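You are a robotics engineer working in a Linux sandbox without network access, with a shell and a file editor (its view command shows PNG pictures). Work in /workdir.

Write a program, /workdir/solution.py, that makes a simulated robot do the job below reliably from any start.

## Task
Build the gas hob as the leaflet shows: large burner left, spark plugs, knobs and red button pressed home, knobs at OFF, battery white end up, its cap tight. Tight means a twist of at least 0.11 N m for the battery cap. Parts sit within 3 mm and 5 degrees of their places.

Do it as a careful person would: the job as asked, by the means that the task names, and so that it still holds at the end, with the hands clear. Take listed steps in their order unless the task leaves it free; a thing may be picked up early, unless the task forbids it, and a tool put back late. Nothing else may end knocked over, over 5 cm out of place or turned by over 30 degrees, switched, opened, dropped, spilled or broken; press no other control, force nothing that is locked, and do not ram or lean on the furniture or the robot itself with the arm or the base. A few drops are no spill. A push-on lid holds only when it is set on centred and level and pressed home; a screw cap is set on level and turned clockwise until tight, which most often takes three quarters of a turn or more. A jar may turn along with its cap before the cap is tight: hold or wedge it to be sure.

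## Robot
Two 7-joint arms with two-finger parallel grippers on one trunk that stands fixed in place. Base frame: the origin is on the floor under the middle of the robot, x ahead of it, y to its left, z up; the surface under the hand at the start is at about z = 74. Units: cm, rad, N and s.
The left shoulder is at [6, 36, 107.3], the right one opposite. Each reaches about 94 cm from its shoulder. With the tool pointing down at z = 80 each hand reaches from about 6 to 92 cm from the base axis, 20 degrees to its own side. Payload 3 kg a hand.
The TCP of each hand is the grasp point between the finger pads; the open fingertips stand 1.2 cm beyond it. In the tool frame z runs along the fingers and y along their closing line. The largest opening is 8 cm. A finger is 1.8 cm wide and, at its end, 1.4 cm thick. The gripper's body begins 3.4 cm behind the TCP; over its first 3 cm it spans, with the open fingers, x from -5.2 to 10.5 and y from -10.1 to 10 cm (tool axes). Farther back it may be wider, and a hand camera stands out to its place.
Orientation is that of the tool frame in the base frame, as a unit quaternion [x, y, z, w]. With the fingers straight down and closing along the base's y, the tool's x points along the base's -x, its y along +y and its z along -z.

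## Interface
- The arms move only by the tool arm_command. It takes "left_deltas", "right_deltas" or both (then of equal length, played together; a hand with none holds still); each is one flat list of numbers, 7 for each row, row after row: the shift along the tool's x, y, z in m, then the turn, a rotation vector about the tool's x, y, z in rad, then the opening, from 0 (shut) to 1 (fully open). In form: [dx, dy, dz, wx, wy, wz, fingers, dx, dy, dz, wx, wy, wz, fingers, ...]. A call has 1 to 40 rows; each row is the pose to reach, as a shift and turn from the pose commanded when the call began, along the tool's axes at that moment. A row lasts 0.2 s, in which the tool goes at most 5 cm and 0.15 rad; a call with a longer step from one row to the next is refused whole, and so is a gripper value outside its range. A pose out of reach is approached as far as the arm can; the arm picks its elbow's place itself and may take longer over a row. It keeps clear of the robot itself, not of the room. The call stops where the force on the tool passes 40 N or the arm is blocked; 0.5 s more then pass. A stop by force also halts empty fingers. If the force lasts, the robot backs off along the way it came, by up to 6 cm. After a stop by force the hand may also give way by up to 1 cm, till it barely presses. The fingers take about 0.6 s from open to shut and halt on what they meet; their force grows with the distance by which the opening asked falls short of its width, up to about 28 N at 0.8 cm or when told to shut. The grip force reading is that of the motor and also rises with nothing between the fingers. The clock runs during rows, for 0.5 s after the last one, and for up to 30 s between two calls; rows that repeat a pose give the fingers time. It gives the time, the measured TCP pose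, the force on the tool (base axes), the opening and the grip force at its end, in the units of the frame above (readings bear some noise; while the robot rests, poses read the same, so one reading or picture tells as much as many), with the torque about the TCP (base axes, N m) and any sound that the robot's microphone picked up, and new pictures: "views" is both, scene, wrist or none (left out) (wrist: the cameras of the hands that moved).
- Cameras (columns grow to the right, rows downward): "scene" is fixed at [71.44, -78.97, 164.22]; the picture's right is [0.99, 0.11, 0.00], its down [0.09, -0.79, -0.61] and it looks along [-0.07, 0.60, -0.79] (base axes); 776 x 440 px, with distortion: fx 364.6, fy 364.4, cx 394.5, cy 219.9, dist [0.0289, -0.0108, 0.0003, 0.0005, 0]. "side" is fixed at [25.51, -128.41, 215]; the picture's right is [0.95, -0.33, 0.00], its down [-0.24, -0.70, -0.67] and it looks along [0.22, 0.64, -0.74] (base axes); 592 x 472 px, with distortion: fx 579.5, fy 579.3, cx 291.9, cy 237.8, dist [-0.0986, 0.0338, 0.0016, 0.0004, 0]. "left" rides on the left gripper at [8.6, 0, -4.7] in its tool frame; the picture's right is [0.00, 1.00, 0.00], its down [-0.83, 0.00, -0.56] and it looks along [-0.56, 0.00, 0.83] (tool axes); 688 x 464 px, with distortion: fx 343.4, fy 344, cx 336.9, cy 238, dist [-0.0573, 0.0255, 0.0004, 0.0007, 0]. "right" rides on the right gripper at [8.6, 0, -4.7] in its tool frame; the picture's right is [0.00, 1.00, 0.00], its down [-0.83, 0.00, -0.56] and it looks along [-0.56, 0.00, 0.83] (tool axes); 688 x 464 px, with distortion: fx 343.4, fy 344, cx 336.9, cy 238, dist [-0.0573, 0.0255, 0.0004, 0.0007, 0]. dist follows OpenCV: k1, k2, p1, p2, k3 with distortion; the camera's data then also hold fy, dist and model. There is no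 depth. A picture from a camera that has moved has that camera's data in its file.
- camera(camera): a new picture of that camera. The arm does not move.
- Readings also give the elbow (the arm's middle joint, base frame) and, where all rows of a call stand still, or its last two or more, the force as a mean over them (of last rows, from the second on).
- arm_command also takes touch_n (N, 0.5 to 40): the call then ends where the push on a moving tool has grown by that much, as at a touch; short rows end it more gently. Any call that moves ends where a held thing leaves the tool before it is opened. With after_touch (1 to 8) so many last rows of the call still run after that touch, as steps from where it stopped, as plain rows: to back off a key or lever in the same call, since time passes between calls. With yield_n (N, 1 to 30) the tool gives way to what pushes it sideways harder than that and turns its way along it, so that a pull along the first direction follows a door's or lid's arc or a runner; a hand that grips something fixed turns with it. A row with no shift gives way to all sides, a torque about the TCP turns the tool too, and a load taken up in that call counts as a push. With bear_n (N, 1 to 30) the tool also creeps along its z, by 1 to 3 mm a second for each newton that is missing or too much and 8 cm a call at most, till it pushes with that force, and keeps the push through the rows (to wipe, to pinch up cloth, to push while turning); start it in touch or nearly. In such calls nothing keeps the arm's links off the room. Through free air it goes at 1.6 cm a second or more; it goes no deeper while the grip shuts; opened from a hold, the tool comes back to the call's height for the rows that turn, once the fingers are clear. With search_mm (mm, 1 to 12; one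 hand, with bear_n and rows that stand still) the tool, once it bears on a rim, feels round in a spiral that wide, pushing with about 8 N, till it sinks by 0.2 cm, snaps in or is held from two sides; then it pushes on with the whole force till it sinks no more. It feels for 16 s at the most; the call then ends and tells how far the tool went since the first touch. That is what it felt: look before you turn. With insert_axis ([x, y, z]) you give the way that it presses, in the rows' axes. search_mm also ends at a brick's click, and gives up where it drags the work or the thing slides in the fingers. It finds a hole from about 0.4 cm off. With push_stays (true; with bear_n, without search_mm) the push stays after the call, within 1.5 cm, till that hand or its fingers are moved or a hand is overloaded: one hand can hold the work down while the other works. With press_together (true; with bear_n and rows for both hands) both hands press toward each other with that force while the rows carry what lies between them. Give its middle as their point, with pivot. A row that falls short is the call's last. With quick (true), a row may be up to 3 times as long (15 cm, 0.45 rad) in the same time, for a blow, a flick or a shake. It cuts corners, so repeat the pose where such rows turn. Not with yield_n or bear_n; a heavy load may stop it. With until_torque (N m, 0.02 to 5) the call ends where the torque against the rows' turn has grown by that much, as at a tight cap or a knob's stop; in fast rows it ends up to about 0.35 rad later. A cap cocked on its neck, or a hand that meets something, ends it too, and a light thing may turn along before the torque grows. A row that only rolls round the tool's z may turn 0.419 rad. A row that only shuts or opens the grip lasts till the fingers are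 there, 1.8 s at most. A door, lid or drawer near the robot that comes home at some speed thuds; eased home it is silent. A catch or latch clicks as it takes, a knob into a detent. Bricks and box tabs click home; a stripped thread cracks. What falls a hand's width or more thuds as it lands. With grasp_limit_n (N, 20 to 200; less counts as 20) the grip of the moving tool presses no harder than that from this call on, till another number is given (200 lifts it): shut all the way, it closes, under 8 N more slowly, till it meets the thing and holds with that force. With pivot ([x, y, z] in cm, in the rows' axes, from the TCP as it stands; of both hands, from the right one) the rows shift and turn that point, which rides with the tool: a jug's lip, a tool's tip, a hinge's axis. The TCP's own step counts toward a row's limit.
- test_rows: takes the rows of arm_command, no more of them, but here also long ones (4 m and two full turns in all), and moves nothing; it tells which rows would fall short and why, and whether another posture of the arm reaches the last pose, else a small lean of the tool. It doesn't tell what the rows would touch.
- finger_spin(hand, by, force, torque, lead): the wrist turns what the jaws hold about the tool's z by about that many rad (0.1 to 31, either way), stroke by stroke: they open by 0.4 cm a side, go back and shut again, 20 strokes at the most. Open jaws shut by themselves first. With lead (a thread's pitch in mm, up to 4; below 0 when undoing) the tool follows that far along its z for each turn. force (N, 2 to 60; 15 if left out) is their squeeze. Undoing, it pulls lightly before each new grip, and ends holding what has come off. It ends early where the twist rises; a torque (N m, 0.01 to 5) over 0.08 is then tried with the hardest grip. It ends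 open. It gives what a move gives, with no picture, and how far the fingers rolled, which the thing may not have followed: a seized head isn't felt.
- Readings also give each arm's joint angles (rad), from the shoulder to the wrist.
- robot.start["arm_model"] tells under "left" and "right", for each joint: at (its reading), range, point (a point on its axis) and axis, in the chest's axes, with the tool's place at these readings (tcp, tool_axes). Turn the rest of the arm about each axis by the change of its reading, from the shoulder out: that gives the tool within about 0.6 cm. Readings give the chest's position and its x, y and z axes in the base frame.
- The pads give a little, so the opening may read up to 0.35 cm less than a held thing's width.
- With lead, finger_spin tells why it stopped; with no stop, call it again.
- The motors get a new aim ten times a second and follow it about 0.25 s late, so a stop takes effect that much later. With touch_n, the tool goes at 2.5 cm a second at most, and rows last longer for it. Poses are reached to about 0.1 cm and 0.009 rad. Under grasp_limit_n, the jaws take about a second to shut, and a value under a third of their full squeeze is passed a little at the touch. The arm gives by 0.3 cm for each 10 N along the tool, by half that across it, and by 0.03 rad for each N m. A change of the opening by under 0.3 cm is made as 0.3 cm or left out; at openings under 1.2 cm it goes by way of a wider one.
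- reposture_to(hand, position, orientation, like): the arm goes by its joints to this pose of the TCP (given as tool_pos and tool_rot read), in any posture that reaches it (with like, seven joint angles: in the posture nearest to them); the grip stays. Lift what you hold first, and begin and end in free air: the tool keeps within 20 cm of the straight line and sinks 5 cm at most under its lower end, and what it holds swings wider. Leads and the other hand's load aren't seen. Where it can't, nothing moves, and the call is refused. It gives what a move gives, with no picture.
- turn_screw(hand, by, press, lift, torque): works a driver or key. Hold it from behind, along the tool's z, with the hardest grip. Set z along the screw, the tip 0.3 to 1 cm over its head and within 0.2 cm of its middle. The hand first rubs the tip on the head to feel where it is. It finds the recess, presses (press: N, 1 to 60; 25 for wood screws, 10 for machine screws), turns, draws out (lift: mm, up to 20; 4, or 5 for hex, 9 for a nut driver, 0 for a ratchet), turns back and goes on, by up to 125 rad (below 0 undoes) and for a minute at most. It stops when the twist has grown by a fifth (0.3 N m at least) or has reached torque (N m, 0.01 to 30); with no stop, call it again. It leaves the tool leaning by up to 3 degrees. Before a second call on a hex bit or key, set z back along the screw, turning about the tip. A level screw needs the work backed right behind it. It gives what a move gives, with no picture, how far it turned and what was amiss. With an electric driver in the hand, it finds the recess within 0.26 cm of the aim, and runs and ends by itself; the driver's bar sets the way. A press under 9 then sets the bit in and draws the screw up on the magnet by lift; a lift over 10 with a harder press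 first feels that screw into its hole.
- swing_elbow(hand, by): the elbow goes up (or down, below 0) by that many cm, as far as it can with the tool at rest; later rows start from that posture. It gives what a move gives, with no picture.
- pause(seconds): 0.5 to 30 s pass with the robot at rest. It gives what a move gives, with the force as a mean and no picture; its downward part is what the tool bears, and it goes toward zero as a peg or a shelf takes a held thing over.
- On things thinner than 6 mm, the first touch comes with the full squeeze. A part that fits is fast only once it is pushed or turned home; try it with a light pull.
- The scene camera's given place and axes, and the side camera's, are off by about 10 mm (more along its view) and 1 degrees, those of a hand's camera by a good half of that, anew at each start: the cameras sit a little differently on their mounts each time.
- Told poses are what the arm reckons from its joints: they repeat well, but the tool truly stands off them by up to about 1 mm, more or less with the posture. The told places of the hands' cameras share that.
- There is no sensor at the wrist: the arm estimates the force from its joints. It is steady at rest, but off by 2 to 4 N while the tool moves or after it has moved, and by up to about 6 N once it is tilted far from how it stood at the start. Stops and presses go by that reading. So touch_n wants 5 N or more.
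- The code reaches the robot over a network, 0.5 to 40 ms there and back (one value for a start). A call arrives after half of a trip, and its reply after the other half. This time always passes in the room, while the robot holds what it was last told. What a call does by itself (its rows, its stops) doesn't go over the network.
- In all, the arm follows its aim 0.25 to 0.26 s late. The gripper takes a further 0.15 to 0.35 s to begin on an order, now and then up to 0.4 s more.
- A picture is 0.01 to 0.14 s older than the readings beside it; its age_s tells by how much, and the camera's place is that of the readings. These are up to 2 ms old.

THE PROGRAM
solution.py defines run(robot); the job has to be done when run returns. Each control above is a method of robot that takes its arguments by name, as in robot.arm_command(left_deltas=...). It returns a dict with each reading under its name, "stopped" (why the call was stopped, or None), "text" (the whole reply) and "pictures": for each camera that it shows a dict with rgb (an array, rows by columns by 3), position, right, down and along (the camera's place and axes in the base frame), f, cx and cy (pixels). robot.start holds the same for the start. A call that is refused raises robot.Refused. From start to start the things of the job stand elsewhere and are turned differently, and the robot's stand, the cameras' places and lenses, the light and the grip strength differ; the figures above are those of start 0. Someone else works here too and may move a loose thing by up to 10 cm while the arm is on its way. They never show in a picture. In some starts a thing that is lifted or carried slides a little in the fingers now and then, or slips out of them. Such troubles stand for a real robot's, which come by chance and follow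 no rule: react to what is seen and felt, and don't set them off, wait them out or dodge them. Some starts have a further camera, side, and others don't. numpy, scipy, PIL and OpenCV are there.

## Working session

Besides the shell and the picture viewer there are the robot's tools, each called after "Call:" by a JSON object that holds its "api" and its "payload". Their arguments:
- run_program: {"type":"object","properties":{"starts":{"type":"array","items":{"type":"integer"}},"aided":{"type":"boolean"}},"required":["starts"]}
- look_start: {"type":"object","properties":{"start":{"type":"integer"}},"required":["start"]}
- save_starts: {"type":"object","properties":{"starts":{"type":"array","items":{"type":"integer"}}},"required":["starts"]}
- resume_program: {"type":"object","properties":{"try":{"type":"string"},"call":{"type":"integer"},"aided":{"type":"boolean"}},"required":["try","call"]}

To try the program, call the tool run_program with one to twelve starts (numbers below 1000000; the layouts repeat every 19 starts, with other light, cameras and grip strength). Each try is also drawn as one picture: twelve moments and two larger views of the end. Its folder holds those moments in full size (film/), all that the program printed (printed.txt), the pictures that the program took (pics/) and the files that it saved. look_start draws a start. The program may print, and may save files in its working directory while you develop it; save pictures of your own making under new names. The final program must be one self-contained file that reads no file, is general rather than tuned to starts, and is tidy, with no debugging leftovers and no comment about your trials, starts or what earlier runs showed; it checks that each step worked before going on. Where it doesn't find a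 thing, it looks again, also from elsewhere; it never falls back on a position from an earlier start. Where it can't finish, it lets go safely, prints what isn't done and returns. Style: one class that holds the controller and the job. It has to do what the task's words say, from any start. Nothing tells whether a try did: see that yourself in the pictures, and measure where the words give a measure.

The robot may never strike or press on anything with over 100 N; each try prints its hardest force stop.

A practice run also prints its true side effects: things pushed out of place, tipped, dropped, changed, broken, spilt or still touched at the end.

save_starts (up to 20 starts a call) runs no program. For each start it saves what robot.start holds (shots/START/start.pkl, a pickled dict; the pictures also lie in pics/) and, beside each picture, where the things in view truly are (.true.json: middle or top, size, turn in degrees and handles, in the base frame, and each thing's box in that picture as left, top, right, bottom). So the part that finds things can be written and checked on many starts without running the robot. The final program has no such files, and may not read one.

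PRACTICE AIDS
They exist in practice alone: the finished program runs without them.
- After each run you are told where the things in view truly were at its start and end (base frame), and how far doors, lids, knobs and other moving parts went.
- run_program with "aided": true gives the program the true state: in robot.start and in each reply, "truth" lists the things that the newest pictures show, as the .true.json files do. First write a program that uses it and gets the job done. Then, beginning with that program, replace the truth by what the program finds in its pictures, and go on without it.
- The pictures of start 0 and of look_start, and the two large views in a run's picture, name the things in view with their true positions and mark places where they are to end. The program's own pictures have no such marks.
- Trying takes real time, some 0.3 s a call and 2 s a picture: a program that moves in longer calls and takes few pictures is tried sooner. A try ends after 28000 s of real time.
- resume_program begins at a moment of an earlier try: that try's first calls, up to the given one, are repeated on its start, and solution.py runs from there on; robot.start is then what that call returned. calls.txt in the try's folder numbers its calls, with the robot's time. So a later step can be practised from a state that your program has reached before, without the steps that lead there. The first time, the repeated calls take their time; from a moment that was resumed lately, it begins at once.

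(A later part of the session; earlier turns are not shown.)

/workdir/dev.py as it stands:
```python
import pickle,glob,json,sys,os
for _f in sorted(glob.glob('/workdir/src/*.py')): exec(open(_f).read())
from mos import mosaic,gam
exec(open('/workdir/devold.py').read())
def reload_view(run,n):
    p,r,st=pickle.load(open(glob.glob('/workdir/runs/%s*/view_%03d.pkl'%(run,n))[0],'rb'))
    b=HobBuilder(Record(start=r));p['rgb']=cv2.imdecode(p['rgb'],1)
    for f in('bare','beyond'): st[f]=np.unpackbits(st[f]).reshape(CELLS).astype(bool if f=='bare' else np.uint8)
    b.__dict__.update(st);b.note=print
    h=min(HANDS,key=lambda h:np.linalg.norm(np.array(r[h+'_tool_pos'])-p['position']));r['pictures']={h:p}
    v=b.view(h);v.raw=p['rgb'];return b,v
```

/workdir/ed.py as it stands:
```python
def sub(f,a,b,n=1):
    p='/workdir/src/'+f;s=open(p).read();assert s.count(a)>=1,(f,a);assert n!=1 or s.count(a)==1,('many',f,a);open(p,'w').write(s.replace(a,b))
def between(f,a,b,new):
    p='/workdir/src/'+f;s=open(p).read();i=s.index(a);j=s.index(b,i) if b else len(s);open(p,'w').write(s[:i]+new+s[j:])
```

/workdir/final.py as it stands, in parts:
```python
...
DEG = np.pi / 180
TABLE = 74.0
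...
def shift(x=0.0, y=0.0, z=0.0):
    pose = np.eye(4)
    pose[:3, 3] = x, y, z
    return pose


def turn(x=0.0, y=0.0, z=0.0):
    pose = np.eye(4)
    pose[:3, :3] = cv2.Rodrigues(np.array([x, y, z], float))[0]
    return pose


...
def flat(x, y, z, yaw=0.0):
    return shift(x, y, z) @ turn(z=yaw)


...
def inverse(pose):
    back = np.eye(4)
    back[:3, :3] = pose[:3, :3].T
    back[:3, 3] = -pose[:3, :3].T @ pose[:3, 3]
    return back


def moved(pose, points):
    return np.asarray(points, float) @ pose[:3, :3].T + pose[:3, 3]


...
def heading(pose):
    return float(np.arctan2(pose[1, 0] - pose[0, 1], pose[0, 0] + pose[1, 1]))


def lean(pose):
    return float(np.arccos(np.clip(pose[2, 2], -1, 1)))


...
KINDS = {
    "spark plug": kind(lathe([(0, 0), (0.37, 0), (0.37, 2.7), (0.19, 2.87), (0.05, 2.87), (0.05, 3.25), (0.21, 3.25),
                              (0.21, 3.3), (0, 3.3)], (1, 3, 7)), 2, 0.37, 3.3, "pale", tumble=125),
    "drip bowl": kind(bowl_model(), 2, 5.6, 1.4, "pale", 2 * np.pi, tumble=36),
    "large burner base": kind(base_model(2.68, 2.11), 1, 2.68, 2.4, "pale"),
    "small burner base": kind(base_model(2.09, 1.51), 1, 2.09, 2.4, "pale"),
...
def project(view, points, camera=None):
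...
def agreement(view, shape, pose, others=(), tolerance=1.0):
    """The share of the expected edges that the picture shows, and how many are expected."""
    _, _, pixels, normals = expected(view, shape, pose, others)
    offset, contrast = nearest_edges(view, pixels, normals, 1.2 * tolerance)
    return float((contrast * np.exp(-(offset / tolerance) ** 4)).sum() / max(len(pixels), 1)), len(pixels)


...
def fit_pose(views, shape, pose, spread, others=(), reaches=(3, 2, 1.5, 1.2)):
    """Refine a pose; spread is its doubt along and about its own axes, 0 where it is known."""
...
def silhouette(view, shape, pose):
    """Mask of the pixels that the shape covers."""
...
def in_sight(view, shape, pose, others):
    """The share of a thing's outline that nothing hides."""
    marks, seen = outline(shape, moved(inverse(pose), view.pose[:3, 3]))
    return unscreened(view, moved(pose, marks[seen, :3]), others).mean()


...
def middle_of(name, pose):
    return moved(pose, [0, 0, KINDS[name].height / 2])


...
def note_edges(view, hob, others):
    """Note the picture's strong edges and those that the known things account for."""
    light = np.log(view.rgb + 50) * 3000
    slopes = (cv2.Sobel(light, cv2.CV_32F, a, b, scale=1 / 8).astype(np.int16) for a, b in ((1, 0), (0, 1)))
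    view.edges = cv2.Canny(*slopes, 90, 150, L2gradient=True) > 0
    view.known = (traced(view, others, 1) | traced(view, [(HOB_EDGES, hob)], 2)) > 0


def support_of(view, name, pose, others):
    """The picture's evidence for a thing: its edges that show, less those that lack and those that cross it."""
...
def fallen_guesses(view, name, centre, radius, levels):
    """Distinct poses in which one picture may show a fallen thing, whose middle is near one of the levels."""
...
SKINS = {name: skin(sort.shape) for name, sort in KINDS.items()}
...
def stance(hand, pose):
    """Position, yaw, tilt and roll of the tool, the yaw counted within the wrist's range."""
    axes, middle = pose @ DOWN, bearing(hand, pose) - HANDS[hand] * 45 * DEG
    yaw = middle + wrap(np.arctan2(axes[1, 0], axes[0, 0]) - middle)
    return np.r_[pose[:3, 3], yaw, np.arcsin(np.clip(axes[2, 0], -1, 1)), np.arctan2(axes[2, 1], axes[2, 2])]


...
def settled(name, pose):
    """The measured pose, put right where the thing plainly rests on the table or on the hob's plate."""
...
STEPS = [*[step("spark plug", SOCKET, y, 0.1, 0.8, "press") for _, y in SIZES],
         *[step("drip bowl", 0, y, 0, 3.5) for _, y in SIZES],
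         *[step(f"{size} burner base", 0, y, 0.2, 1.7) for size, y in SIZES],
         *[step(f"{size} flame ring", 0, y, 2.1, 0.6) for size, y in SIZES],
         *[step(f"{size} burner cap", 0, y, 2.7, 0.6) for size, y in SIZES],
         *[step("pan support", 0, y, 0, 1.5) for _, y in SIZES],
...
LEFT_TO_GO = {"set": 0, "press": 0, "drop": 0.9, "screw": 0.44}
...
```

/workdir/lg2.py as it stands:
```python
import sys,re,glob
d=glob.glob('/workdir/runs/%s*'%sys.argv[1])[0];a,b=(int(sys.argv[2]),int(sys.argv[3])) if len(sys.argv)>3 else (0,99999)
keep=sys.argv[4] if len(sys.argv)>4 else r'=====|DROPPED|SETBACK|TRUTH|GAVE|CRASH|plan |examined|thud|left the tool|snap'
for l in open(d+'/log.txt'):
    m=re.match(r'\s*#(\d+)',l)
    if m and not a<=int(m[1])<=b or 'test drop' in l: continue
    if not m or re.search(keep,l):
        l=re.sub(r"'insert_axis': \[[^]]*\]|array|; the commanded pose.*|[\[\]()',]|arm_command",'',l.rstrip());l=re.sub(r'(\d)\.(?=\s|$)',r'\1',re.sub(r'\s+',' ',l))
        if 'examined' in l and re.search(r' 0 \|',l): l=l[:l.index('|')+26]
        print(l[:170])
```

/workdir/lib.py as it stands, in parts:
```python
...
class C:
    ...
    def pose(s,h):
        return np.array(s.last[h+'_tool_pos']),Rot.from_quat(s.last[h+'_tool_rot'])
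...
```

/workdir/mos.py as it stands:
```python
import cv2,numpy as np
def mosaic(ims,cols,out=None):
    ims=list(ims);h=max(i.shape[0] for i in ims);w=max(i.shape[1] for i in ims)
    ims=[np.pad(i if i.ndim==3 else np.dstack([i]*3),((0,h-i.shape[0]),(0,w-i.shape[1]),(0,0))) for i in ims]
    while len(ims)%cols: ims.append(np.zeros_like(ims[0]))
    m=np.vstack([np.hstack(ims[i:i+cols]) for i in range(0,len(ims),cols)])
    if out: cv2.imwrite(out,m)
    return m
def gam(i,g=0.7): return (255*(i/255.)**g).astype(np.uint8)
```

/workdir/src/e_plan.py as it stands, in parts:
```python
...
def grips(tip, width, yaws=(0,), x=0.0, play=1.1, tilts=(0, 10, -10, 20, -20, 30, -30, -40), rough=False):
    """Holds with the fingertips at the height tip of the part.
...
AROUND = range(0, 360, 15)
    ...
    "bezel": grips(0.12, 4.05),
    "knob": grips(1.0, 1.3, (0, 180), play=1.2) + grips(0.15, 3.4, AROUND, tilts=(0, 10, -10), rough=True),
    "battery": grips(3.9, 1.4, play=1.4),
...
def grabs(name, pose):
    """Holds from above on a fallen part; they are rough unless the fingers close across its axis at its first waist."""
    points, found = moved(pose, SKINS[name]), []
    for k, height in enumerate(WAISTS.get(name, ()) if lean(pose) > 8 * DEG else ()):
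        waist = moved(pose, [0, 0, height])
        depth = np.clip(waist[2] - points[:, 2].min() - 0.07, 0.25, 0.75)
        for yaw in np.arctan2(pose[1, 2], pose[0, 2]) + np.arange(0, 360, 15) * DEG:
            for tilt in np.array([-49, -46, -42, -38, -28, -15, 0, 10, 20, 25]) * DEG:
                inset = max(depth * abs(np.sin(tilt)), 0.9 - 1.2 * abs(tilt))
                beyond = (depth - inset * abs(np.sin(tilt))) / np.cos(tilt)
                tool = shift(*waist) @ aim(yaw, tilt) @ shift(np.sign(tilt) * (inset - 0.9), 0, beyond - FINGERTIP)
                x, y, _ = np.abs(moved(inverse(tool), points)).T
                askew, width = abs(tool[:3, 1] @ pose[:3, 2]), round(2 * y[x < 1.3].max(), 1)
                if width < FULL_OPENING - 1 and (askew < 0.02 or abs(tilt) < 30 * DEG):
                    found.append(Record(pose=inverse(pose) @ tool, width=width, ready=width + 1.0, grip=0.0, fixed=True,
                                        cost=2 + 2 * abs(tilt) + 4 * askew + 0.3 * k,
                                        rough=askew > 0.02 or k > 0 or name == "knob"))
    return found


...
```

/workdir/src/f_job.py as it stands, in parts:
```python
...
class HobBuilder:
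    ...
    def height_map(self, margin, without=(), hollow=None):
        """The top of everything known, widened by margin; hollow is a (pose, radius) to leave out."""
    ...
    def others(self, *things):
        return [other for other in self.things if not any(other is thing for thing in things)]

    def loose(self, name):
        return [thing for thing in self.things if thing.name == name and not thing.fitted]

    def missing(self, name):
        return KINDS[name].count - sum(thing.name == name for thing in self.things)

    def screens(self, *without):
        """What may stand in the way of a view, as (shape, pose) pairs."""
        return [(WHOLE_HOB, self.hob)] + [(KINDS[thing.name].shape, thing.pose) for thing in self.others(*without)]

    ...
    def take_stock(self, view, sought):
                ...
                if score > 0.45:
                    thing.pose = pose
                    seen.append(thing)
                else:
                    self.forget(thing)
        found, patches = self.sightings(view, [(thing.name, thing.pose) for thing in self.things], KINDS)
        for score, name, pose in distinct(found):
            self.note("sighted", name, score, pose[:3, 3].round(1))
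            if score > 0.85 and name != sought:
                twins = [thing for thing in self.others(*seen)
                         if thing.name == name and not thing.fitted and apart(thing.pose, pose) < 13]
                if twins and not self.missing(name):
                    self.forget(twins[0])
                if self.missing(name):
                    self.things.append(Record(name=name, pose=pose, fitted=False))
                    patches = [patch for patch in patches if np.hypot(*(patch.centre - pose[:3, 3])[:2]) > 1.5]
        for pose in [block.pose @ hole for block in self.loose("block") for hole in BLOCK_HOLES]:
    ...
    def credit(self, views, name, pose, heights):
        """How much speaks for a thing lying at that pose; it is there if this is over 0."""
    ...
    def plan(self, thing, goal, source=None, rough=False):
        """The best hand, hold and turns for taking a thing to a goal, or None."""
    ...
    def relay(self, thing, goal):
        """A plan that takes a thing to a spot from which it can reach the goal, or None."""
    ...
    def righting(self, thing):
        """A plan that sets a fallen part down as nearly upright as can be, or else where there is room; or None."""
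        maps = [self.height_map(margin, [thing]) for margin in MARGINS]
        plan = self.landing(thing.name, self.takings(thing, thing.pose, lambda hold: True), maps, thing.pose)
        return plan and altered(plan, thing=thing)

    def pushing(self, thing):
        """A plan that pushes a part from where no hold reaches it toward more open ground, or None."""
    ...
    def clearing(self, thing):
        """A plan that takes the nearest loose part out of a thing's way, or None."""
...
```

```bash
cd /workdir; python3 lg2.py 033_start30 | cut -c1-200 | grep -E "=====|DROPPED|SETBACK|examined|TRUTH|snap|plan|CRASH|follow|stopped" | head -150
```

```text
#238 ===== 6 large flame ring wall 0
#238 plan large flame ring left 0.38 72 44 75 0 0 0 73 8 84 -29 0 0
#246 DROPPED large flame ring 67.7 24.4 81.5
#251 examined large flame ring 66.7 28 74.8 2.64 113.83 |0.82 114 66.6 28 74.5 0 150 0 355 |0.06 -221 64.7 28.9 76.8 94 -20 386 133
#251 TRUTH 66.6 28.0 74.5 -102.0 0
#251 plan large flame ring left 7.16 66 28 76 -198 -30 0 72 8 84 -134 -30 0
#267 ===== 7 small flame ring wall 125
#267 plan small flame ring right 0.35 63 -48 75 -15 0 0 73 -9 84 16 0 0
#275 DROPPED small flame ring 68.1 -43.3 75.6
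#280 examined small flame ring 67.2 -44.2 74.8 2.28 110.21 |0.88 110 67.1 -44.2 74.5 1 141 0 289 |0.08 -202 66.9 -43.4 75.9 76 -14 204 127
#280 TRUTH 67.1 -44.2 74.5 -28.0 0
#280 plan small flame ring right 0.36 67 -44 75 -11 0 0 73 -9 84 16 0 0
#292 ===== 8 large burner cap wall 225
#292 plan large burner cap right 1.28 72 -51 75 -15 10 0 73 8 84 31 10 0
#298 DROPPED large burner cap 71.8 -1.6 85.1
#303 examined large burner cap 71.8 -1.6 81 7 57.27 |0.93 57 71 -4.3 82.2 0 81 16 171 |0.55 -61 71 -4.3 82.4 180 32 19 295
#303 TRUTH 71.0 -4.3 82.2 70.0 0
#308 examined battery 56.2 2.9 74.8 2.05 56.42 |0.76 56 55.6 2.9 76.5 1 80 4 184 |0.11 -305 55.7 3.5 76.9 33 -7 269 202
#308 TRUTH 55.5 2.9 76.5 -15.0 0
#308 plan large burner cap left 0.8 71 -4 83 -43 0 0 73 8 84 -29 0 0
#319 ===== 9 small burner cap wall 395
#319 plan small burner cap left 1.34 62 57 75 15 10 0 73 -9 84 -29 10 0
#326 DROPPED small burner cap 62 53.8 78.9
#333 examined small burner cap 59.6 54.5 74.8 2.21 50.88 |0.86 51 59.7 54.5 74.6 0 71 0 155 |0.60 -19 59.7 54.5 74.8 180 43 0 239
#333 TRUTH 59.6 54.5 74.6 16.0 0
#333 plan small burner cap left 1.33 60 54 75 22 10 0 73 -9 84 -29 10 0
#347 ===== 10 pan support wall 510
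#347 plan pan support left 0.45 75 27 80 14 0 0 70 8 86 1 0 0
#355 DROPPED pan support 73.6 21.9 85.3
#360 examined pan support 76.3 26.2 74.8 6.02 212.74 |0.72 213 76.2 26.4 76.6 0 289 0 856 |0.07 -953 72.6 8.2 82.9 0 -170 431 575
#360 TRUTH 76.2 26.5 76.7 -74.0 0 84.1 -32.9 76.7 -32.0 0
#360 plan pan support left 0.45 73 26 80 16 0 0 70 8 86 1 0 0
#370 ===== 11 pan support wall 647
#370 plan pan support right 0.85 82 -31 80 -32 0 0 70 -9 86 1 0 0
#377 DROPPED pan support 74.4 -21 87.4
#382 examined pan support 73.7 -26.1 74.8 5.86 273.37 |0.83 273 73.7 -26.2 76.7 0 344 4 778 |0.14 -908 73.2 -25.7 79 17 -23 329 757
#382 TRUTH 72.7 8.2 82.9 -89.0 0 73.7 -26.2 76.7 -1.0 0
#382 plan pan support right 0.4 71 -26 80 -1 0 0 70 -9 86 1 0 0
#392 ===== 12 bezel wall 786
#392 plan bezel right 0.88 54 -17 75 15 10 0 62 8 82 16 10 0
#400 DROPPED bezel 55 -5.4 77.7
#405 examined bezel 52.9 -9.3 77.1 2.22 93.33 |0.93 93 52.8 -9.2 75.8 47 124 11 269 |0.39 -159 53.7 -9.3 75.8 43 -11 136 200
#405 TRUTH 53.9 11.5 74.4 -78.0 0 52.9 -9.2 75.8 -99.0 48
#405 plan bezel left 1.33 54 12 75 -30 10 0 62 8 82 -14 10 0
#418 ===== 13 bezel wall 879
#418 plan bezel right 2.29 52 -9 77 156 -37 -0 62 -10 82 16 10 0
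#426 DROPPED bezel 55 -18.8 80.3
#431 examined bezel 56.2 -19.9 74.8 2.16 109.64 |0.89 110 56.2 -19.9 74.5 1 140 0 282
#431 TRUTH 62.2 8.1 80.6 -62.0 0 56.2 -19.9 74.4 -128.0 0
#431 plan bezel right 1.7 56 -20 76 20 20 0 62 -10 82 16 20 0
#445 ===== 14 knob wall 983
#445 plan knob left 0.64 47 10 76 -95 0 0 62 8 83 1 0 0
#452 DROPPED knob 60 9.7 84.6
#457 examined knob 57.5 6.2 74.8 2.2 18.02 |0.67 18 57.2 6.1 75.2 1 93 287 297 |0.46 -133 58.1 6.2 75.7 98 12 547 210
#457 TRUTH 62.2 8.1 80.6 -62.0 0 62.3 -9.4 80.6 -126.0 0 57.1 6.1 75.2 2.0 0
#462 examined battery 54.3 -0.6 74.8 3.35 46.19 |0.89 46 54.1 -0.5 74.7 89 96 176 197 |0.17 -88 51 0.8 74.8 89 -9 54 61
#462 TRUTH 54.1 -0.5 74.7 -19.0 90
#462 plan knob right 0.99 54 -10 76 11 10 0 62 8 83 1 10 0
 #475 {bear_n: 20 } heard: snap
#479 ===== 15 knob wall 1150
#479 plan push knob left 58 2 76 -180 -30 0 58 4 76 -180 -30 0
#489 examined knob 57.4 6.2 74.8 2.13 28.72 |0.75 29 57.2 6.1 75.2 1 101 277 284 |0.45 -132 57.1 6.3 75.6 165 -2 848 185
#489 TRUTH 62.2 8.1 80.6 -62.0 0 62.3 -9.4 80.6 -126.0 0 57.1 6.1 75.2 2.0 0
#489 SETBACK the knob cannot be reached
#494 examined knob 57.4 6.2 74.8 2.13 14.8 |0.72 15 57.2 6.1 75.2 1 91 276 277 |0.47 -119 56.4 6.3 75.8 128 8 538 194
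#494 TRUTH 62.2 8.1 80.6 -62.0 0 62.3 -9.4 80.6 -126.0 0 57.1 6.1 75.2 2.0 0
#494 SETBACK the knob cannot be reached
#499 examined knob 57.4 6.1 74.8 2.08 13.78 |0.71 14 57.2 6.1 75.3 1 88 226 277 |0.52 -144 62.2 8.1 82.3 0 -21 0 340
#499 TRUTH 62.2 8.1 80.6 -62.0 0 62.3 -9.4 80.6 -126.0 0 57.1 6.1 75.2 2.0 0
#499 SETBACK the knob cannot be reached
#504 examined knob 57.3 6.2 74.8 2.05 11.24 |0.73 11 57.2 6.1 75.2 1 90 223 279 |0.51 -152 62.2 8.1 82.3 0 -21 0 341
#504 TRUTH 62.2 8.1 80.6 -62.0 0 62.3 -9.4 80.6 -126.0 0 57.1 6.1 75.2 2.0 0
#504 SETBACK the knob cannot be reached
#509 examined knob 57.4 6.2 74.8 2.11 10.73 |0.73 11 57.2 6.1 75.2 1 93 212 278 |0.46 -126 57.1 6.3 75.7 166 2 760 182
#509 TRUTH 62.2 8.1 80.6 -62.0 0 62.3 -9.4 80.6 -126.0 0 57.1 6.1 75.2 2.0 0
#509 SETBACK the knob cannot be reached
#514 examined knob 57.4 6.2 74.8 2.1 -1.18 |0.71 -1 57.2 6.1 75.3 1 86 212 277 |0.46 -144 57.1 6.1 75.2 134 1 516 211
#516 examined knob 57.2 6.1 74.8 7 44.98 |0.84 45 57.2 6 75.1 1 105 58 234 |0.58 -93 62.2 8.1 82.3 0 -16 0 311
#516 TRUTH 62.2 8.1 80.6 -62.0 0 62.3 -9.4 80.6 -126.0 0 57.1 6.1 75.2 2.0 0
#516 SETBACK the knob cannot be reached
#516 ===== 16 battery wall 1686
#521 examined knob 57.3 6.1 74.8 2.06 18.45 |0.72 18 57.2 6.1 75.2 1 89 265 279 |0.44 -180 57.9 6.4 75.7 46 -5 448 246
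#521 TRUTH 62.2 8.1 80.6 -62.0 0 62.3 -9.4 80.6 -126.0 0 57.1 6.1 75.2 2.0 0
#521 plan battery left 21.45 54 -1 75 -5 -0 0 52 12 75 -30 -0 0
#528 DROPPED battery 50 6.9 77.2
#533 examined battery 52.8 3.7 74.8 2 16.77 |0.80 17 51.4 2.7 76.2 92 72 211 197 |0.42 -117 51.4 3.2 76.6 32 -6 105 159
#533 TRUTH 51.3 2.8 76.2 -28.0 90
#533 plan battery left 22.07 51 1 77 -58 20 0 54 20 76 -30 25 0
#539 SETBACK the battery was missed
#544 examined battery 51 1.6 74.8 6.4 -111.78 |0.43 -112 51.9 4.5 75.3 99 17 296 165 |0.38 -154 51.1 5.3 76.9 22 -2 194 164
#546 examined battery 51.4 2.7 74.8 7 -61.64 |0.55 -62 51.2 5 75.6 119 24 280 165 |0.52 -96 51.2 4.9 76.1 65 16 208 170
#557 examined battery 65.8 -12.7 81.8 8 -95.96 |0.20 -96 62.3 -0.7 78.9 0 -13 0 76 |0.00 -242 58.9 -22.1 75.5 72 -49 0 134
#559 examined battery 65.7 -0.7 81 8 -90.26 |0.17 -90 62.3 -0.7 78.9 0 -12 0 67 |0.00 -214 58.7 -10.8 75.1 92 -7 0 134
#563 examined battery 65.6 11.3 81.8 8 -85.83 |0.23 -86 62.3 -0.7 78.9 0 -11 0 72 |0.15 -135 58.5 5.4 75.6 91 14 246 113
#566 examined battery 76.8 -12.6 82.4 8 -68.71 |0.19 -69 62.3 -0.7 78.9 0 -10 0 50 |0.15 -234 68.8 -18.7 82.6 130 -22 129 158
#568 examined battery 76.7 -0.6 81 8 -103.22 |0.22 -103 62.3 -0.7 78.9 0 -14 0 86 |0.23 -190 67.1 -9.3 83.6 25 -15 300 152
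#572 examined battery 76.6 11.4 82.4 8 -69.25 |0.17 -69 62.3 -0.7 78.9 0 -11 0 48 |0.25 -111 67.5 5.1 82.7 67 -7 68 97
#579 SETBACK the battery was not found
#584 examined battery 72.7 -0.6 81 7 -85.31 |0.18 -85 62.3 -0.7 78.9 0 -9 0 67 |0.20 -167 64.6 -7.9 82.3 129 -17 223 123
#595 examined battery 65.8 -12.7 81.8 8 -99.77 |0.19 -100 62.3 -0.7 78.9 0 -15 0 76 |0.00 -207 59.1 -20.5 76.6 114 -37 1 117
#597 examined battery 65.7 -0.7 81 8 -90.02 |0.17 -90 62.3 -0.7 78.9 0 -11 0 68 |0.00 -217 58.7 -10.6 75.2 86 -10 0 135
#601 examined battery 65.6 11.3 81.8 8 -82.58 |0.25 -83 62.3 -0.7 78.9 0 -10 0 73 |0.23 -113 58.2 5.1 76.3 21 -4 62 100
#604 examined battery 76.8 -12.6 82.4 8 -64.77 |0.21 -65 62.3 -0.7 78.9 0 -8 0 50 |0.15 -210 68.3 -19.2 80.9 90 -1 138 168
#606 examined battery 76.7 -0.6 81 8 -97.65 |0.24 -98 62.3 -0.7 78.9 0 -13 0 86 |0.25 -214 68 -4.2 82 85 -25 234 170
#610 examined battery 76.6 11.4 82.4 8 -70.36 |0.16 -70 62.3 -0.7 78.9 0 -11 0 49 |0.24 -93 68 5.4 82.9 123 -8 65 75
#618 SETBACK the battery was not found
#624 examined battery 72.7 -0.6 81 7 -91.31 |0.16 -91 62.3 -0.7 78.9 0 -12 0 67 |0.22 -185 64.4 -8.6 82.7 25 -9 162 155
#635 examined battery 65.8 -12.7 81.8 8 -93.42 |0.21 -93 62.3 -0.7 78.9 0 -12 0 76 |0.00 -224 59.8 -19.8 76.5 137 -35 15 129
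#637 examined battery 65.7 -0.7 81 8 -82.85 |0.21 -83 62.3 -0.7 78.9 0 -9 0 68 |0.00 -219 58.7 -10.1 75.2 92 -8 0 134
#640 examined battery 65.6 11.3 81.8 8 -88.62 |0.22 -89 62.3 -0.7 78.9 0 -12 0 72 |0.20 -194 58.1 7.9 79.4 145 -24 223 139
#643 examined battery 76.8 -12.6 82.4 8 -61.01 |0.24 -61 62.3 -0.7 78.9 0 -8 0 50 |0.11 -209 69.1 -18.5 80.9 148 -23 194 133
#645 examined battery 76.7 -0.6 81 8 -90.58 |0.27 -91 62.3 -0.7 78.9 0 -11 0 86 |0.27 -155 66.8 -9.3 82.9 50 -6 325 138
#649 examined battery 76.6 11.4 82.4 8 -69.29 |0.18 -69 62.3 -0.7 78.9 0 -11 0 49 |0.24 -98 69 3.1 82.3 167 -9 93 74
#657 SETBACK the battery was not found
#663 examined battery 72.7 -0.6 81 7 -80.13 |0.21 -80 62.3 -0.7 78.9 0 -8 0 67 |0.26 -160 65.6 -6.6 81.6 82 -4 299 142
#674 examined battery 65.8 -12.7 81.8 8 -96.95 |0.20 -97 62.3 -0.7 78.9 0 -14 0 76 |0.00 -220 59 -19.9 76.1 79 -39 19 124
#676 examined battery 65.7 -0.7 81 8 -90.14 |0.17 -90 62.3 -0.7 78.9 0 -12 0 67 |0.00 -206 58.7 -10.6 75.1 88 -6 0 130
#680 examined battery 65.6 11.3 81.8 8 -86.55 |0.22 -87 62.3 -0.7 78.9 0 -11 0 72 |0.11 -220 58.7 3.8 77.4 118 -23 174 140
#684 examined battery 76.8 -12.6 82.4 8 -64.21 |0.21 -64 62.3 -0.7 78.9 0 -9 0 50 |0.14 -231 68.1 -19.2 80.9 92 -10 167 170
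#686 examined battery 76.7 -0.6 81 8 -96.39 |0.24 -96 62.3 -0.7 78.9 0 -12 0 86 |0.26 -180 67.2 -6 81.7 76 2 145 177
#690 examined battery 76.6 11.4 82.4 8 -66.34 |0.19 -66 62.3 -0.7 78.9 0 -9 0 49 |0.26 -101 67.9 0.3 81.7 64 -9 90 82
#698 SETBACK the battery was not found
#698 ===== 17 battery cap wall 3941
#700 plan battery cap right 0.35 46 -46 76 -15 0 0 62 -1 83 1 0 0
#709 DROPPED battery cap 48.8 -34.8 81.8
#714 examined battery cap 55.6 -48.5 74.8 2 37.2 |0.86 37 55.3 -48.1 75.2 0 87 180 184 |0.49 -109 55.3 -48.1 75.1 145 20 339 211
#714 TRUTH 
#714 plan battery cap right 0.38 55 -48 76 -10 0 0 62 -1 83 1 0 0
#787 ===== 18 red button wall 4357
#787 plan red button left 0.31 56 44 75 15 0 0 62 -1 83 -29 0 0
#795 DROPPED red button 55.5 34 81.1
#800 examined red button 49.4 37.4 74.8 2 33.13 |0.80 33 49.4 37.4 74.6 179 56 24 142 |0.97 18 49.4 37.4 74.8 2 59 203 102
#800 TRUTH 
#800 plan red button left 15.17 50 37 76 -6 20 0 61 41 78 60 -70 -0
#814 examined red button 59.6 38.4 74.8 2 34.03 |0.81 34 59.6 38.4 74.6 179 57 25 142 |0.97 15 59.6 38.4 74.9 2 59 208 102
#814 TRUTH 
#814 plan red button left 15.26 60 38 76 7 20 0 70 37 78 90 -70 0
#831 examined red button 70.1 36 74.8 2 10.5 |0.83 11 70 36 75.1 89 31 41 82 |0.56 -37 70.1 36.2 75 55 15 112 106
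#831 TRUTH 
#831 plan red button left 6.92 70 36 76 -90 -46 0 66 46 76 0 15 0
#843 examined red button 65.4 46 74.8 2 30.77 |0.96 31 65.4 46.1 74.6 2 58 71 102 |0.75 19 65.4 46.1 74.3 178 46 54 142
#843 TRUTH 
#843 plan red button left 0.34 65 46 75 3 0 0 62 -1 83 -29 0 0
 #853 {bear_n: 12 } heard: snap
```

```bash
cd /workdir; cat pv.py; ls runs/033_start30/view_5[3-4]* runs/033_start30/view_48*; python3 pv.py 033_start30 533:51.3,2.8,76:6 534:51.3,2.8,76:6 541:51,3,76:6 543:51,3,76:6 544:51,3,76:6 545:51,3,76:6 546:51,3,76:6 488:57,6,75:8 2>&1 | tail -3
```

```text
# pv.py RUN n:x,y,z[:half] ... crops of saved views about a point
from dev import *
I=[]
for a in sys.argv[2:]:
    p=a.split(':');b,v=reload_view(sys.argv[1],int(p[0]));im=v.raw[...,::-1]
    if len(p)>1:
        P=np.array(eval(p[1]),float);c=project(v,P[None])[0];h=int(float(p[2] if len(p)>2 else 5)*v.lens[0,0]/np.linalg.norm(P-v.pose[:3,3]))
        im=cv2.getRectSubPix(np.ascontiguousarray(im),(2*h,2*h),tuple(map(float,c)))
    im=gam(cv2.resize(im,(330,330) if len(p)>1 else (490,330),interpolation=cv2.INTER_CUBIC),.75).copy()[::-1,::-1].copy();cv2.putText(im,p[0],(2,14),0,.5,(255,255,0));I.append(im)
mosaic(I,min(4,len(I)),'v/a.png')
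runs/033_start30/view_487.pkl
runs/033_start30/view_488.pkl
runs/033_start30/view_489.pkl
runs/033_start30/view_530.pkl
runs/033_start30/view_531.pkl
runs/033_start30/view_532.pkl
runs/033_start30/view_533.pkl
runs/033_start30/view_534.pkl
runs/033_start30/view_541.pkl
runs/033_start30/view_542.pkl
runs/033_start30/view_543.pkl
runs/033_start30/view_544.pkl
runs/033_start30/view_545.pkl
runs/033_start30/view_546.pkl
runs/033_start30/view_547.pkl
runs/033_start30/view_548.pkl
runs/033_start30/view_549.pkl
```

View /workdir/v/a.png

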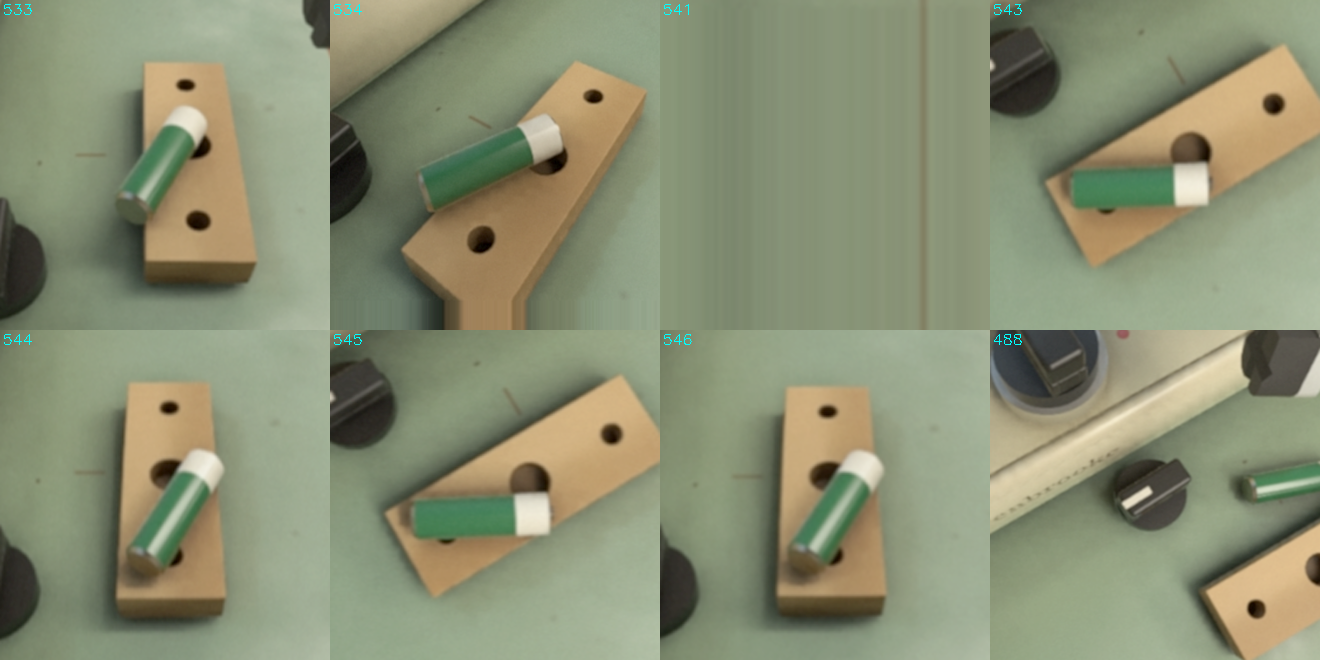

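```bash
cd /workdir && python3 lg2.py 033_start30 533 547 | cut -c1-220; python3 lg2.py 033_start30 479 490 | cut -c1-220; cat t_ex.py
```

```text
#533 examined battery 52.8 3.7 74.8 2 16.77 |0.80 17 51.4 2.7 76.2 92 72 211 197 |0.42 -117 51.4 3.2 76.6 32 -6 105 159
#533 TRUTH 51.3 2.8 76.2 -28.0 90
#533 plan battery left 22.07 51 1 77 -58 20 0 54 20 76 -30 25 0
#539 SETBACK the battery was missed
#544 examined battery 51 1.6 74.8 6.4 -111.78 |0.43 -112 51.9 4.5 75.3 99 17 296 165 |0.38 -154 51.1 5.3 76.9 22 -2 194 164
#546 examined battery 51.4 2.7 74.8 7 -61.64 |0.55 -62 51.2 5 75.6 119 24 280 165 |0.52 -96 51.2 4.9 76.1 65 16 208 170
#479 ===== 15 knob wall 1150
#479 plan push knob left 58 2 76 -180 -30 0 58 4 76 -180 -30 0
#489 examined knob 57.4 6.2 74.8 2.13 28.72 |0.75 29 57.2 6.1 75.2 1 101 277 284 |0.45 -132 57.1 6.3 75.6 165 -2 848 185
#489 TRUTH 62.2 8.1 80.6 -62.0 0 62.3 -9.4 80.6 -126.0 0 57.1 6.1 75.2 2.0 0
#489 SETBACK the knob cannot be reached
from dev import *
import time
exec(open('devhook.py').read().split('class Dev')[0].split('class Counting')[0]);exec('def overlay'+open('devhook.py').read().split('class Dev')[0].split('def overlay')[1])
CASES={'knob':('028_start29',520,521,'knob',(56.8,-15.4),2.72),'base':('028_start29',181,182,'small burner base',(64.4,35.7),2.31),
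 'button':('028_start30',584,585,'red button',(47.4,20),2),'fbase':('028_start29',205,206,'small burner base',(76.4,-21.6),8),
 'fknob':('028_start29',545,546,'knob',(76.4,-21.6),8),'knob7':('028_start29',522,523,'knob',(58.3,-7.7),7),
 'plug':('028_start29',33,34,'spark plug',(50.3,-3.8),2.45),'plug2':('028_start30',31,32,'spark plug',(70,7.4),7),
 'bat':('028_start29',690,691,'battery',(53.2,-18.8),3),'bat2':('027_start28',274,275,'battery',(43.6,6.4),2.9),'bat3':('027_start28',279,280,'battery',(45.7,6.5),2.1),
 'bowl':('028_start29',117,118,'drip bowl',(58.5,-10.5),12),'bezel':('028_start29',479,480,'bezel',(55.5,-12.4),3),
 'bcap':('028_start29',786,787,'battery cap',(54,-41),2.5),'bcap2':('028_start29',900,901,'battery cap',(71,-40),2.5),'button2':('028_start30',629,630,'red button',(62.3,-.7),7),
 'sup':('027_start28',188,189,'pan support',(68.1,-28.7),5.8)}
I=[]
for k in sys.argv[1:] or CASES:
    run,n1,n2,name,c,r=CASES[k];b,v2=reload_view(run,n2);v1=reload_view(run,n1)[1]
    b.look_at=lambda *a,**k:v1;b.look_again=lambda *a,**k:v2;got=[]
    cr=b.credit
    def credit(views,name,pose,*a):
        n=len(b.scores);x=cr(views,name,pose,*a)
        if n==0: got.clear()
        if len(b.scores)>n: got.append((b.scores[-1][1],pose))
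        return x
    b.credit=credit;b.note=lambda *w:print(k,re.sub(r"array|[\[\]()',]|np.float64","",' '.join(map(str,w[4:]))),end=' ');t=time.time()
    ok=b.examine(name,np.r_[c,TABLE+.7],r);print(ok,'%.0fs'%(time.time()-t))
    if got:
        pose=b.things[-1].pose if ok else best_of(got)[1];oth=b.screens(b.things[-1]) if ok else b.screens()
        if len(sys.argv)>1 and len(sys.argv)<6: print('   agree',[np.round(agreement(v,KINDS[name].shape,pose,oth),2) for v in(v1,v2)],'like',[round(likeness(v,name,pose,oth),2) for v in(v1,v2)],[np.bincount(v.tints[silhouette(v,KINDS[name].shape,pose)>0],minlength=6) for v in(v1,v2)])
        for v in(v1,v2):
            im=overlay(v,KINDS[name].shape,pose,oth,200,14);cv2.putText(im,k,(2,14),0,.5,(255,255,0));I.append(im)
if I: mosaic(I,min(6,len(I)),'v/a.png')
```

```bash
cd /workdir && cat > d.py <<'E'
from dev import *
import time
b,v2=reload_view('033_start30',544);v1=reload_view('033_start30',543)[1];views=[v1,v2];name='battery'
oth=b.screens();H=b.height_map(.25)
for v in views: note_edges(v,b.hob,oth)
best=None
for yaw in range(0,360,15):
    p=shift(50.5,3.8,76.25)@turn(z=yaw*DEG)@turn(y=np.pi/2)@shift(z=-2.5)
    p=fit_pose(views,KINDS[name].shape,p,(.5,.5,.5,.3,.3,0),oth,(5,3,2,1.2));s=sum(agreement(v,KINDS[name].shape,p,oth)[0] for v in views)
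    if best is None or s>best[0]: best=s,p
p=best[1];b.scores=[];print(best[0],middle_of(name,p),lean(p)/DEG,b.credit(views,name,p,H),b.scores,[t.pose[:3,3] for t in b.loose('block')])
print([support_of(v,name,p,oth) for v in views],[in_sight(v,KINDS[name].shape,p,oth) for v in views],[np.bincount(v.tints[silhouette(v,KINDS[name].shape,p)>0],minlength=6) for v in views])
c=np.r_[51,1.6,74.8]
for v in views:
    G=fallen_guesses(v,name,c,6.4,[76.17]);print(len(G),[(middle_of(name,g).round(1).tolist(),round(lean(inverse(g)@p)/DEG)) for g in G[:10]])
I=[]
for v in views:
    im=np.dstack([v.edges*255,v.known*128,(v.tints==5)*255]).astype(np.uint8);q=project(v,middle_of(name,p)[None])[0].astype(int);I.append(cv2.resize(im[q[1]-80:q[1]+80,q[0]-80:q[0]+80],(480,480),interpolation=0))
mosaic(I,2,'v/a.png')
E
python3 d.py
```

```text
1.4772576546747462 [50.5394831   3.72959309 76.11683224] 88.15192886271744 -inf [] []
[(np.float64(29.198851233124852), 8, np.float64(84.5653980845458)), (np.float64(29.46286475071848), 184, np.float64(90.54385158842804))] [np.float64(1.0), np.float64(1.0)] [array([   8,  497,    7,    0,    0, 1454]), array([ 272,  428,   56,  187,    0, 1110])]
48 [([50.6, 3.8, 76.2], 13), ([51.2, 4.9, 76.2], 170), ([50.4, 3.8, 76.2], 9), ([50.8, 3.9, 76.2], 60), ([49.9, 2.1, 76.2], 97), ([51.3, 4.8, 76.2], 147), ([50.0, 3.1, 76.2], 67), ([50.0, 3.1, 76.2], 109), ([50.6, 3.2, 76.2], 123), ([51.1, 5.1, 76.2], 144)]
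48 [([50.1, 2.0, 76.2], 47), ([51.2, 3.5, 76.2], 81), ([51.3, 4.0, 76.2], 18), ([50.8, 4.0, 76.2], 116), ([51.5, 5.2, 76.2], 66), ([50.7, 4.0, 76.2], 170), ([50.7, 2.4, 76.2], 58), ([49.9, 2.8, 76.2], 141), ([50.4, 3.6, 76.2], 165), ([51.7, 5.6, 76.2], 109)]
```

```bash
cd /workdir && grep -E "^ *#(53[4-9]|54[0-9]) " runs/033_start30/log.txt | cut -c1-200 | head -40; grep -E "^ *#(479|48[0-9]) " runs/033_start30/log.txt | cut -c1-200 | head -30; grep -h sighted runs/0[23]*/log.txt | awk '{print int($(NF-3)*20)/20}' | sort -n | uniq -c | tr '\n' ';'
```

```text
#534 close look 0.89 [0.05 0.   0.  ] 0.21
#538 gripped 0.0 [ 0.06 -0.01  0.01] [1.9, 0.6, 0.6]
#539 SETBACK the battery was missed
#541 follow 0.7 [ 0.01 -0.06 -0.04] -0.21
#542 stock block 0.26
#542 stock knob 0.75
#542 sighted block 0.82 [50.8  1.6 74. ]
#544 examined battery [51.   1.6 74.8] 6.4 -111.78 ('|0.43', -112, array([51.9,  4.5, 75.3]), 99, 17, 296, 165) ('|0.38', -154, array([51.1,  5.3, 76.9]), 22, -2, 194, 164)
#546 examined battery [51.4  2.7 74.8] 7 -61.64 ('|0.55', -62, array([51.2,  5. , 75.6]), 119, 24, 280, 165) ('|0.52', -96, array([51.2,  4.9, 76.1]), 65, 16, 208, 170)
#547 stock knob 0.71
#547 sighted block 0.69 [50.8  1.7 74. ]
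#479 hob 0.76 [-0.09  0.03 -0.  ] -0.03
#479 check 0.96 [-0.03 -0.01  0.01] [-0.3 -0.6  0.1]
#479 ===== 15 knob wall 1150
#479 plan push knob left [  58.    2.   76. -180.  -30.    0.] [  58.    4.   76. -180.  -30.    0.]
#481 elbow right -11.12 [-13.09, -41.09, 133.31]
   #485 arm_command {'touch_n': 10} stopped in row 4 (left hand): the force on the tool changed by as much as was asked; the commanded pose now lies on the row's line, as far along as the tool got
#487 stock block 0.77
#487 sighted knob 0.97 [57.2  6.  74. ]
#489 examined knob [57.4  6.2 74.8] 2.13 28.72 ('|0.75', 29, array([57.2,  6.1, 75.2]), 1, 101, 277, 284) ('|0.45', -132, array([57.1,  6.3, 75.6]), 165, -2, 848, 185)
#489 TRUTH [([62.2, 8.1, 80.6], -62.0, 0), ([62.3, -9.4, 80.6], -126.0, 0), ([57.1, 6.1, 75.2], 2.0, 0)]
#489 SETBACK the knob cannot be reached
      1 -54.2;      6 -34;      5 -20.4;      1 -17.8;      1 -16.4;      1 -12.4;     77 0;      1 0.95;      7 32.5;      1 34.9;      1 46;      1 46.8;      1 46.9;      1 52.1;      1 53.7;      1 54.1;      1 54.2;      1 55.3;      1 56.2;      2 56.3;     14 56.4;      1 56.5;      4 56.6;      1 58.8;      1 60.7;      1 66.1;      4 67.1;      1 68.1;      1 68.3;      1 68.8;      1 71.6;      1 72.6;      1 73.7;      1 78.4;      1 79.8;      1 81.6;      1 81.7;      1 82;      1 88.8;      1 91.7;
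```

```bash
cd /workdir && python3 - <<'E'
from ed import *
sub('e_plan.py','grips(0.15, 3.4, AROUND, tilts=(0, 10, -10), rough=True)','grips(0.15, 3.4, AROUND, rough=True)')
sub('e_plan.py','''                    found.append(Record(pose=inverse(pose) @ tool, width=width, ready=width + 1.0, grip=0.0, fixed=True,
                                        cost=2 + 2 * abs(tilt) + 4 * askew + 0.3 * k,
                                        rough=askew > 0.02 or k > 0 or name == "knob"))''','''                    cost = 2 + 2 * abs(tilt) + 4 * askew + 0.4 * abs(height - KINDS[name].height / 2)
                    found.append(Record(pose=inverse(pose) @ tool, width=width, ready=width + 1.0, grip=0.0, fixed=True,
                                        cost=cost, rough=askew > 0.02 or k > 0 or name == "knob"))''')
sub('f_job.py','''            if score > 0.85 and name != sought:''','''            if score > (0.7 if self.missing(name) else 0.85) and name != sought:''')
E
cat t_lie.py
```

```text
from dev import *
import time
def lying(name,c,yaw,t=90): 
    p=turn(z=yaw*DEG)@turn(y=t*DEG)@shift(z=-KINDS[name].height/2);return shift(*c,TABLE-moved(p,SKINS[name])[:,2].min())@p
def st(p,x): return (stance(p.hand,x@p.hold.pose)*[1,1,1,57.3,57.3,57.3]).round().astype(int)
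b,v=reload_view('028_start29',33)
print([(t.name,t.pose[:2,3].round()) for t in b.things if t.pose[0,3]<57 and abs(t.pose[1,3]+8)<16])
for name,c,k,t in(('spark plug',(50.5,-4.2),1,90),('spark plug',(55.5,-9),1,90),('spark plug',(45,30),1,90),('battery',(54.5,-19),16,90),('battery',(50,-60),16,90),('battery cap',(50,-60),17,180),('small burner cap',(50,-60),9,180),('small burner base',(50,-60),5,180),('knob',(50,-60),14,110),('red button',(50,-60),18,180)):
    for yaw in(-53,37,127,217)[:4 if t<170 else 1]:
        th=Record(name=name,pose=settled(name,lying(name,c,yaw,t)),fitted=False);b.things.append(th)
        t0=time.time();goal=shift(z=LEFT_TO_GO[STEPS[k].way])@b.hob@STEPS[k].seat
        for kind,f in(('direct',lambda:b.plan(th,goal)),('right',lambda:b.righting(th)),('push',lambda:b.pushing(th))):
            p=f()
            if p: break
        print(name,c,yaw,*((kind,p.hand,st(p,p.source),st(p,p.goal),'lean',round(lean(p.goal)/DEG),'low %.1f'%(moved(p.goal,SKINS[name])[:,2].min()-74)) if p else ['NONE']),'%.0fs'%(time.time()-t0))
        b.things.pop()
```

```bash
cd /workdir && cat > t_lie2.py <<'E'
from dev import *
import time
def lying(name,c,yaw,t=90): 
    p=turn(z=yaw*DEG)@turn(y=t*DEG)@shift(z=-KINDS[name].height/2);return shift(*c,TABLE-moved(p,SKINS[name])[:,2].min())@p
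def st(p,x): return (stance(p.hand,x@p.hold.pose)*[1,1,1,57.3,57.3,57.3]).round().astype(int)
def chain(b,th,k,n=6):
    goal=shift(z=LEFT_TO_GO[STEPS[k].way])@b.hob@STEPS[k].seat;out=[]
    for _ in range(n):
        t0=time.time()
        for kind,f in(('direct',lambda:b.plan(th,goal)),('relay',lambda:lean(th.pose)<.5 and b.relay(th,goal)),('right',lambda:b.righting(th)),('clear',lambda:b.clearing(th)),('push',lambda:b.pushing(th))):
            p=f()
            if p: break
        if not p: out.append('NONE');break
        out.append('%s %s %s>%s lean%d %.0fs'%(kind,p.hand[0],st(p,p.source)[:5],st(p,p.goal)[:5],lean(p.goal)/DEG,time.time()-t0))
        if kind=='direct': break
        p.thing.pose=p.goal if lean(p.goal)>50*DEG else flat(*middle_of(p.thing.name,p.goal)[:2],moved(p.goal,SKINS[p.thing.name])[:,2].min(),heading(p.goal))
    return '\n      '.join(out)
if __name__=='__main__':
    b,v=reload_view('033_start30',489);b.note=lambda *a:0
    th=Record(name='knob',pose=flat(57.2,6.1,74,92*DEG),fitted=False);b.things=[t for t in b.things if t.fitted or t.name!='knob']+[th]
    print([(t.name,t.pose[:2,3].round()) for t in b.things if not t.fitted])
    print(chain(b,th,15));b.things=[t for t in b.things if t.fitted or t.name not in('knob','battery')]
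    for c in((54,-12),(56,8),(50,-40),(70,35)):
      for yaw in(0,90,180,270):
        th=Record(name='battery',pose=settled('battery',lying('battery',c,yaw)),fitted=False);b.things.append(th)
        print(c,yaw,chain(b,th,16),flush=True);b.things=b.others(th)
E
time python3 t_lie2.py
```

```text
[('block', array([50.,  1.])), ('red button', array([56., 44.])), ('battery cap', array([ 46., -46.])), ('battery', array([55.,  2.])), ('knob', array([57.,  6.]))]
NONE
(54, -12) 0 right r [ 53 -12  75   0   0]>[ 56 -29  75  60   0] lean90 3s
      right r [ 56 -27  75  60   0]>[ 56 -39  75  60   0] lean90 3s
      direct r [ 57 -38  76  60 -42]>[62 -1 82 16 48] lean0 0s
(54, -12) 90 right r [ 54 -12  75   0  10]>[ 54 -23  75   0   0] lean90 2s
      right r [ 54 -23  75  90   0]>[ 56 -35  75  60   0] lean90 3s
      direct r [ 57 -34  76  60 -42]>[62 -1 82 21 48] lean0 0s
(54, -12) 180 direct l [  52  -12   76 -180  -42]>[61 -1 82  1 48] lean0 1s
(54, -12) 270 right r [ 54 -12  75   0  10]>[ 54 -23  75 180   0] lean90 2s
      right r [ 54 -23  75  90   0]>[ 56 -35  75  60   0] lean90 3s
      direct r [ 57 -34  76  60 -42]>[61 -1 82 11 48] lean0 0s
(56, 8) 0 right l [55  8 76  0 20]>[ 54  23  76 -90  20] lean90 1s
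      right l [ 54  23  75 -90   0]>[ 64  29  75 -60   0] lean90 3s
      right l [ 64  28  75 -60   0]>[ 70  38  75 -60   0] lean90 2s
      direct l [ 71  36  76 -60 -42]>[61 -1 82  1 48] lean0 0s
(56, 8) 90 right r [56  9 76 15 25]>[54 17 76 30 25] lean90 1s
      right l [ 54  17  75 -60  10]>[56 28 75 60 10] lean90 2s
      right l [57 29 75 45  0]>[69 31 75 60  0] lean90 5s
      right l [68 30 75 60  0]>[70 42 75 60  0] lean90 4s
      direct l [  69   40   76 -120  -42]>[61 -1 82  1 48] lean0 0s
(56, 8) 180 direct r [ 54   8  76 180 -42]>[62 -1 82 16 48] lean0 0s
(56, 8) 270 right l [56  8 76  0 25]>[55 16 75  0 10] lean90 1s
      right l [ 54  17  75 -60  10]>[ 56  29  75 -30  10] lean90 2s
      right l [ 56  28  75 -60   0]>[ 64  34  75 -60   0] lean90 3s
      direct l [ 65  32  76 -60 -42]>[61 -1 82  1 48] lean0 0s
(50, -40) 0 direct r [ 52 -40  76   0 -42]>[62 -1 82 16 48] lean0 0s
(50, -40) 90 direct r [ 50 -38  76  90 -42]>[62 -1 82 16 48] lean0 0s
(50, -40) 180 right r [ 50 -40  75   0   0]>[ 62 -41  75 -60   0] lean90 3s
      direct r [ 61 -40  76 120 -42]>[62 -1 82 16 48] lean0 0s
(50, -40) 270 direct r [ 50 -42  76 -90 -42]>[62 -1 82 16 48] lean0 0s
(70, 35) 0 right l [70 35 75  0  0]>[ 58  32  75 -60   0] lean90 3s
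      direct l [ 59  30  76 -60 -38]>[61 -1 82  1 52] lean0 0s
(70, 35) 90 direct l [ 70  37  76  90 -42]>[61 -1 82  1 48] lean0 0s
(70, 35) 180 direct l [  68   35   76 -180  -42]>[61 -1 82  1 48] lean0 1s
(70, 35) 270 direct l [ 70  33  76 -90 -38]>[61 -1 82  1 52] lean0 1s
real	1m25.554s
user	1m34.965s
sys	0m1.122s
```

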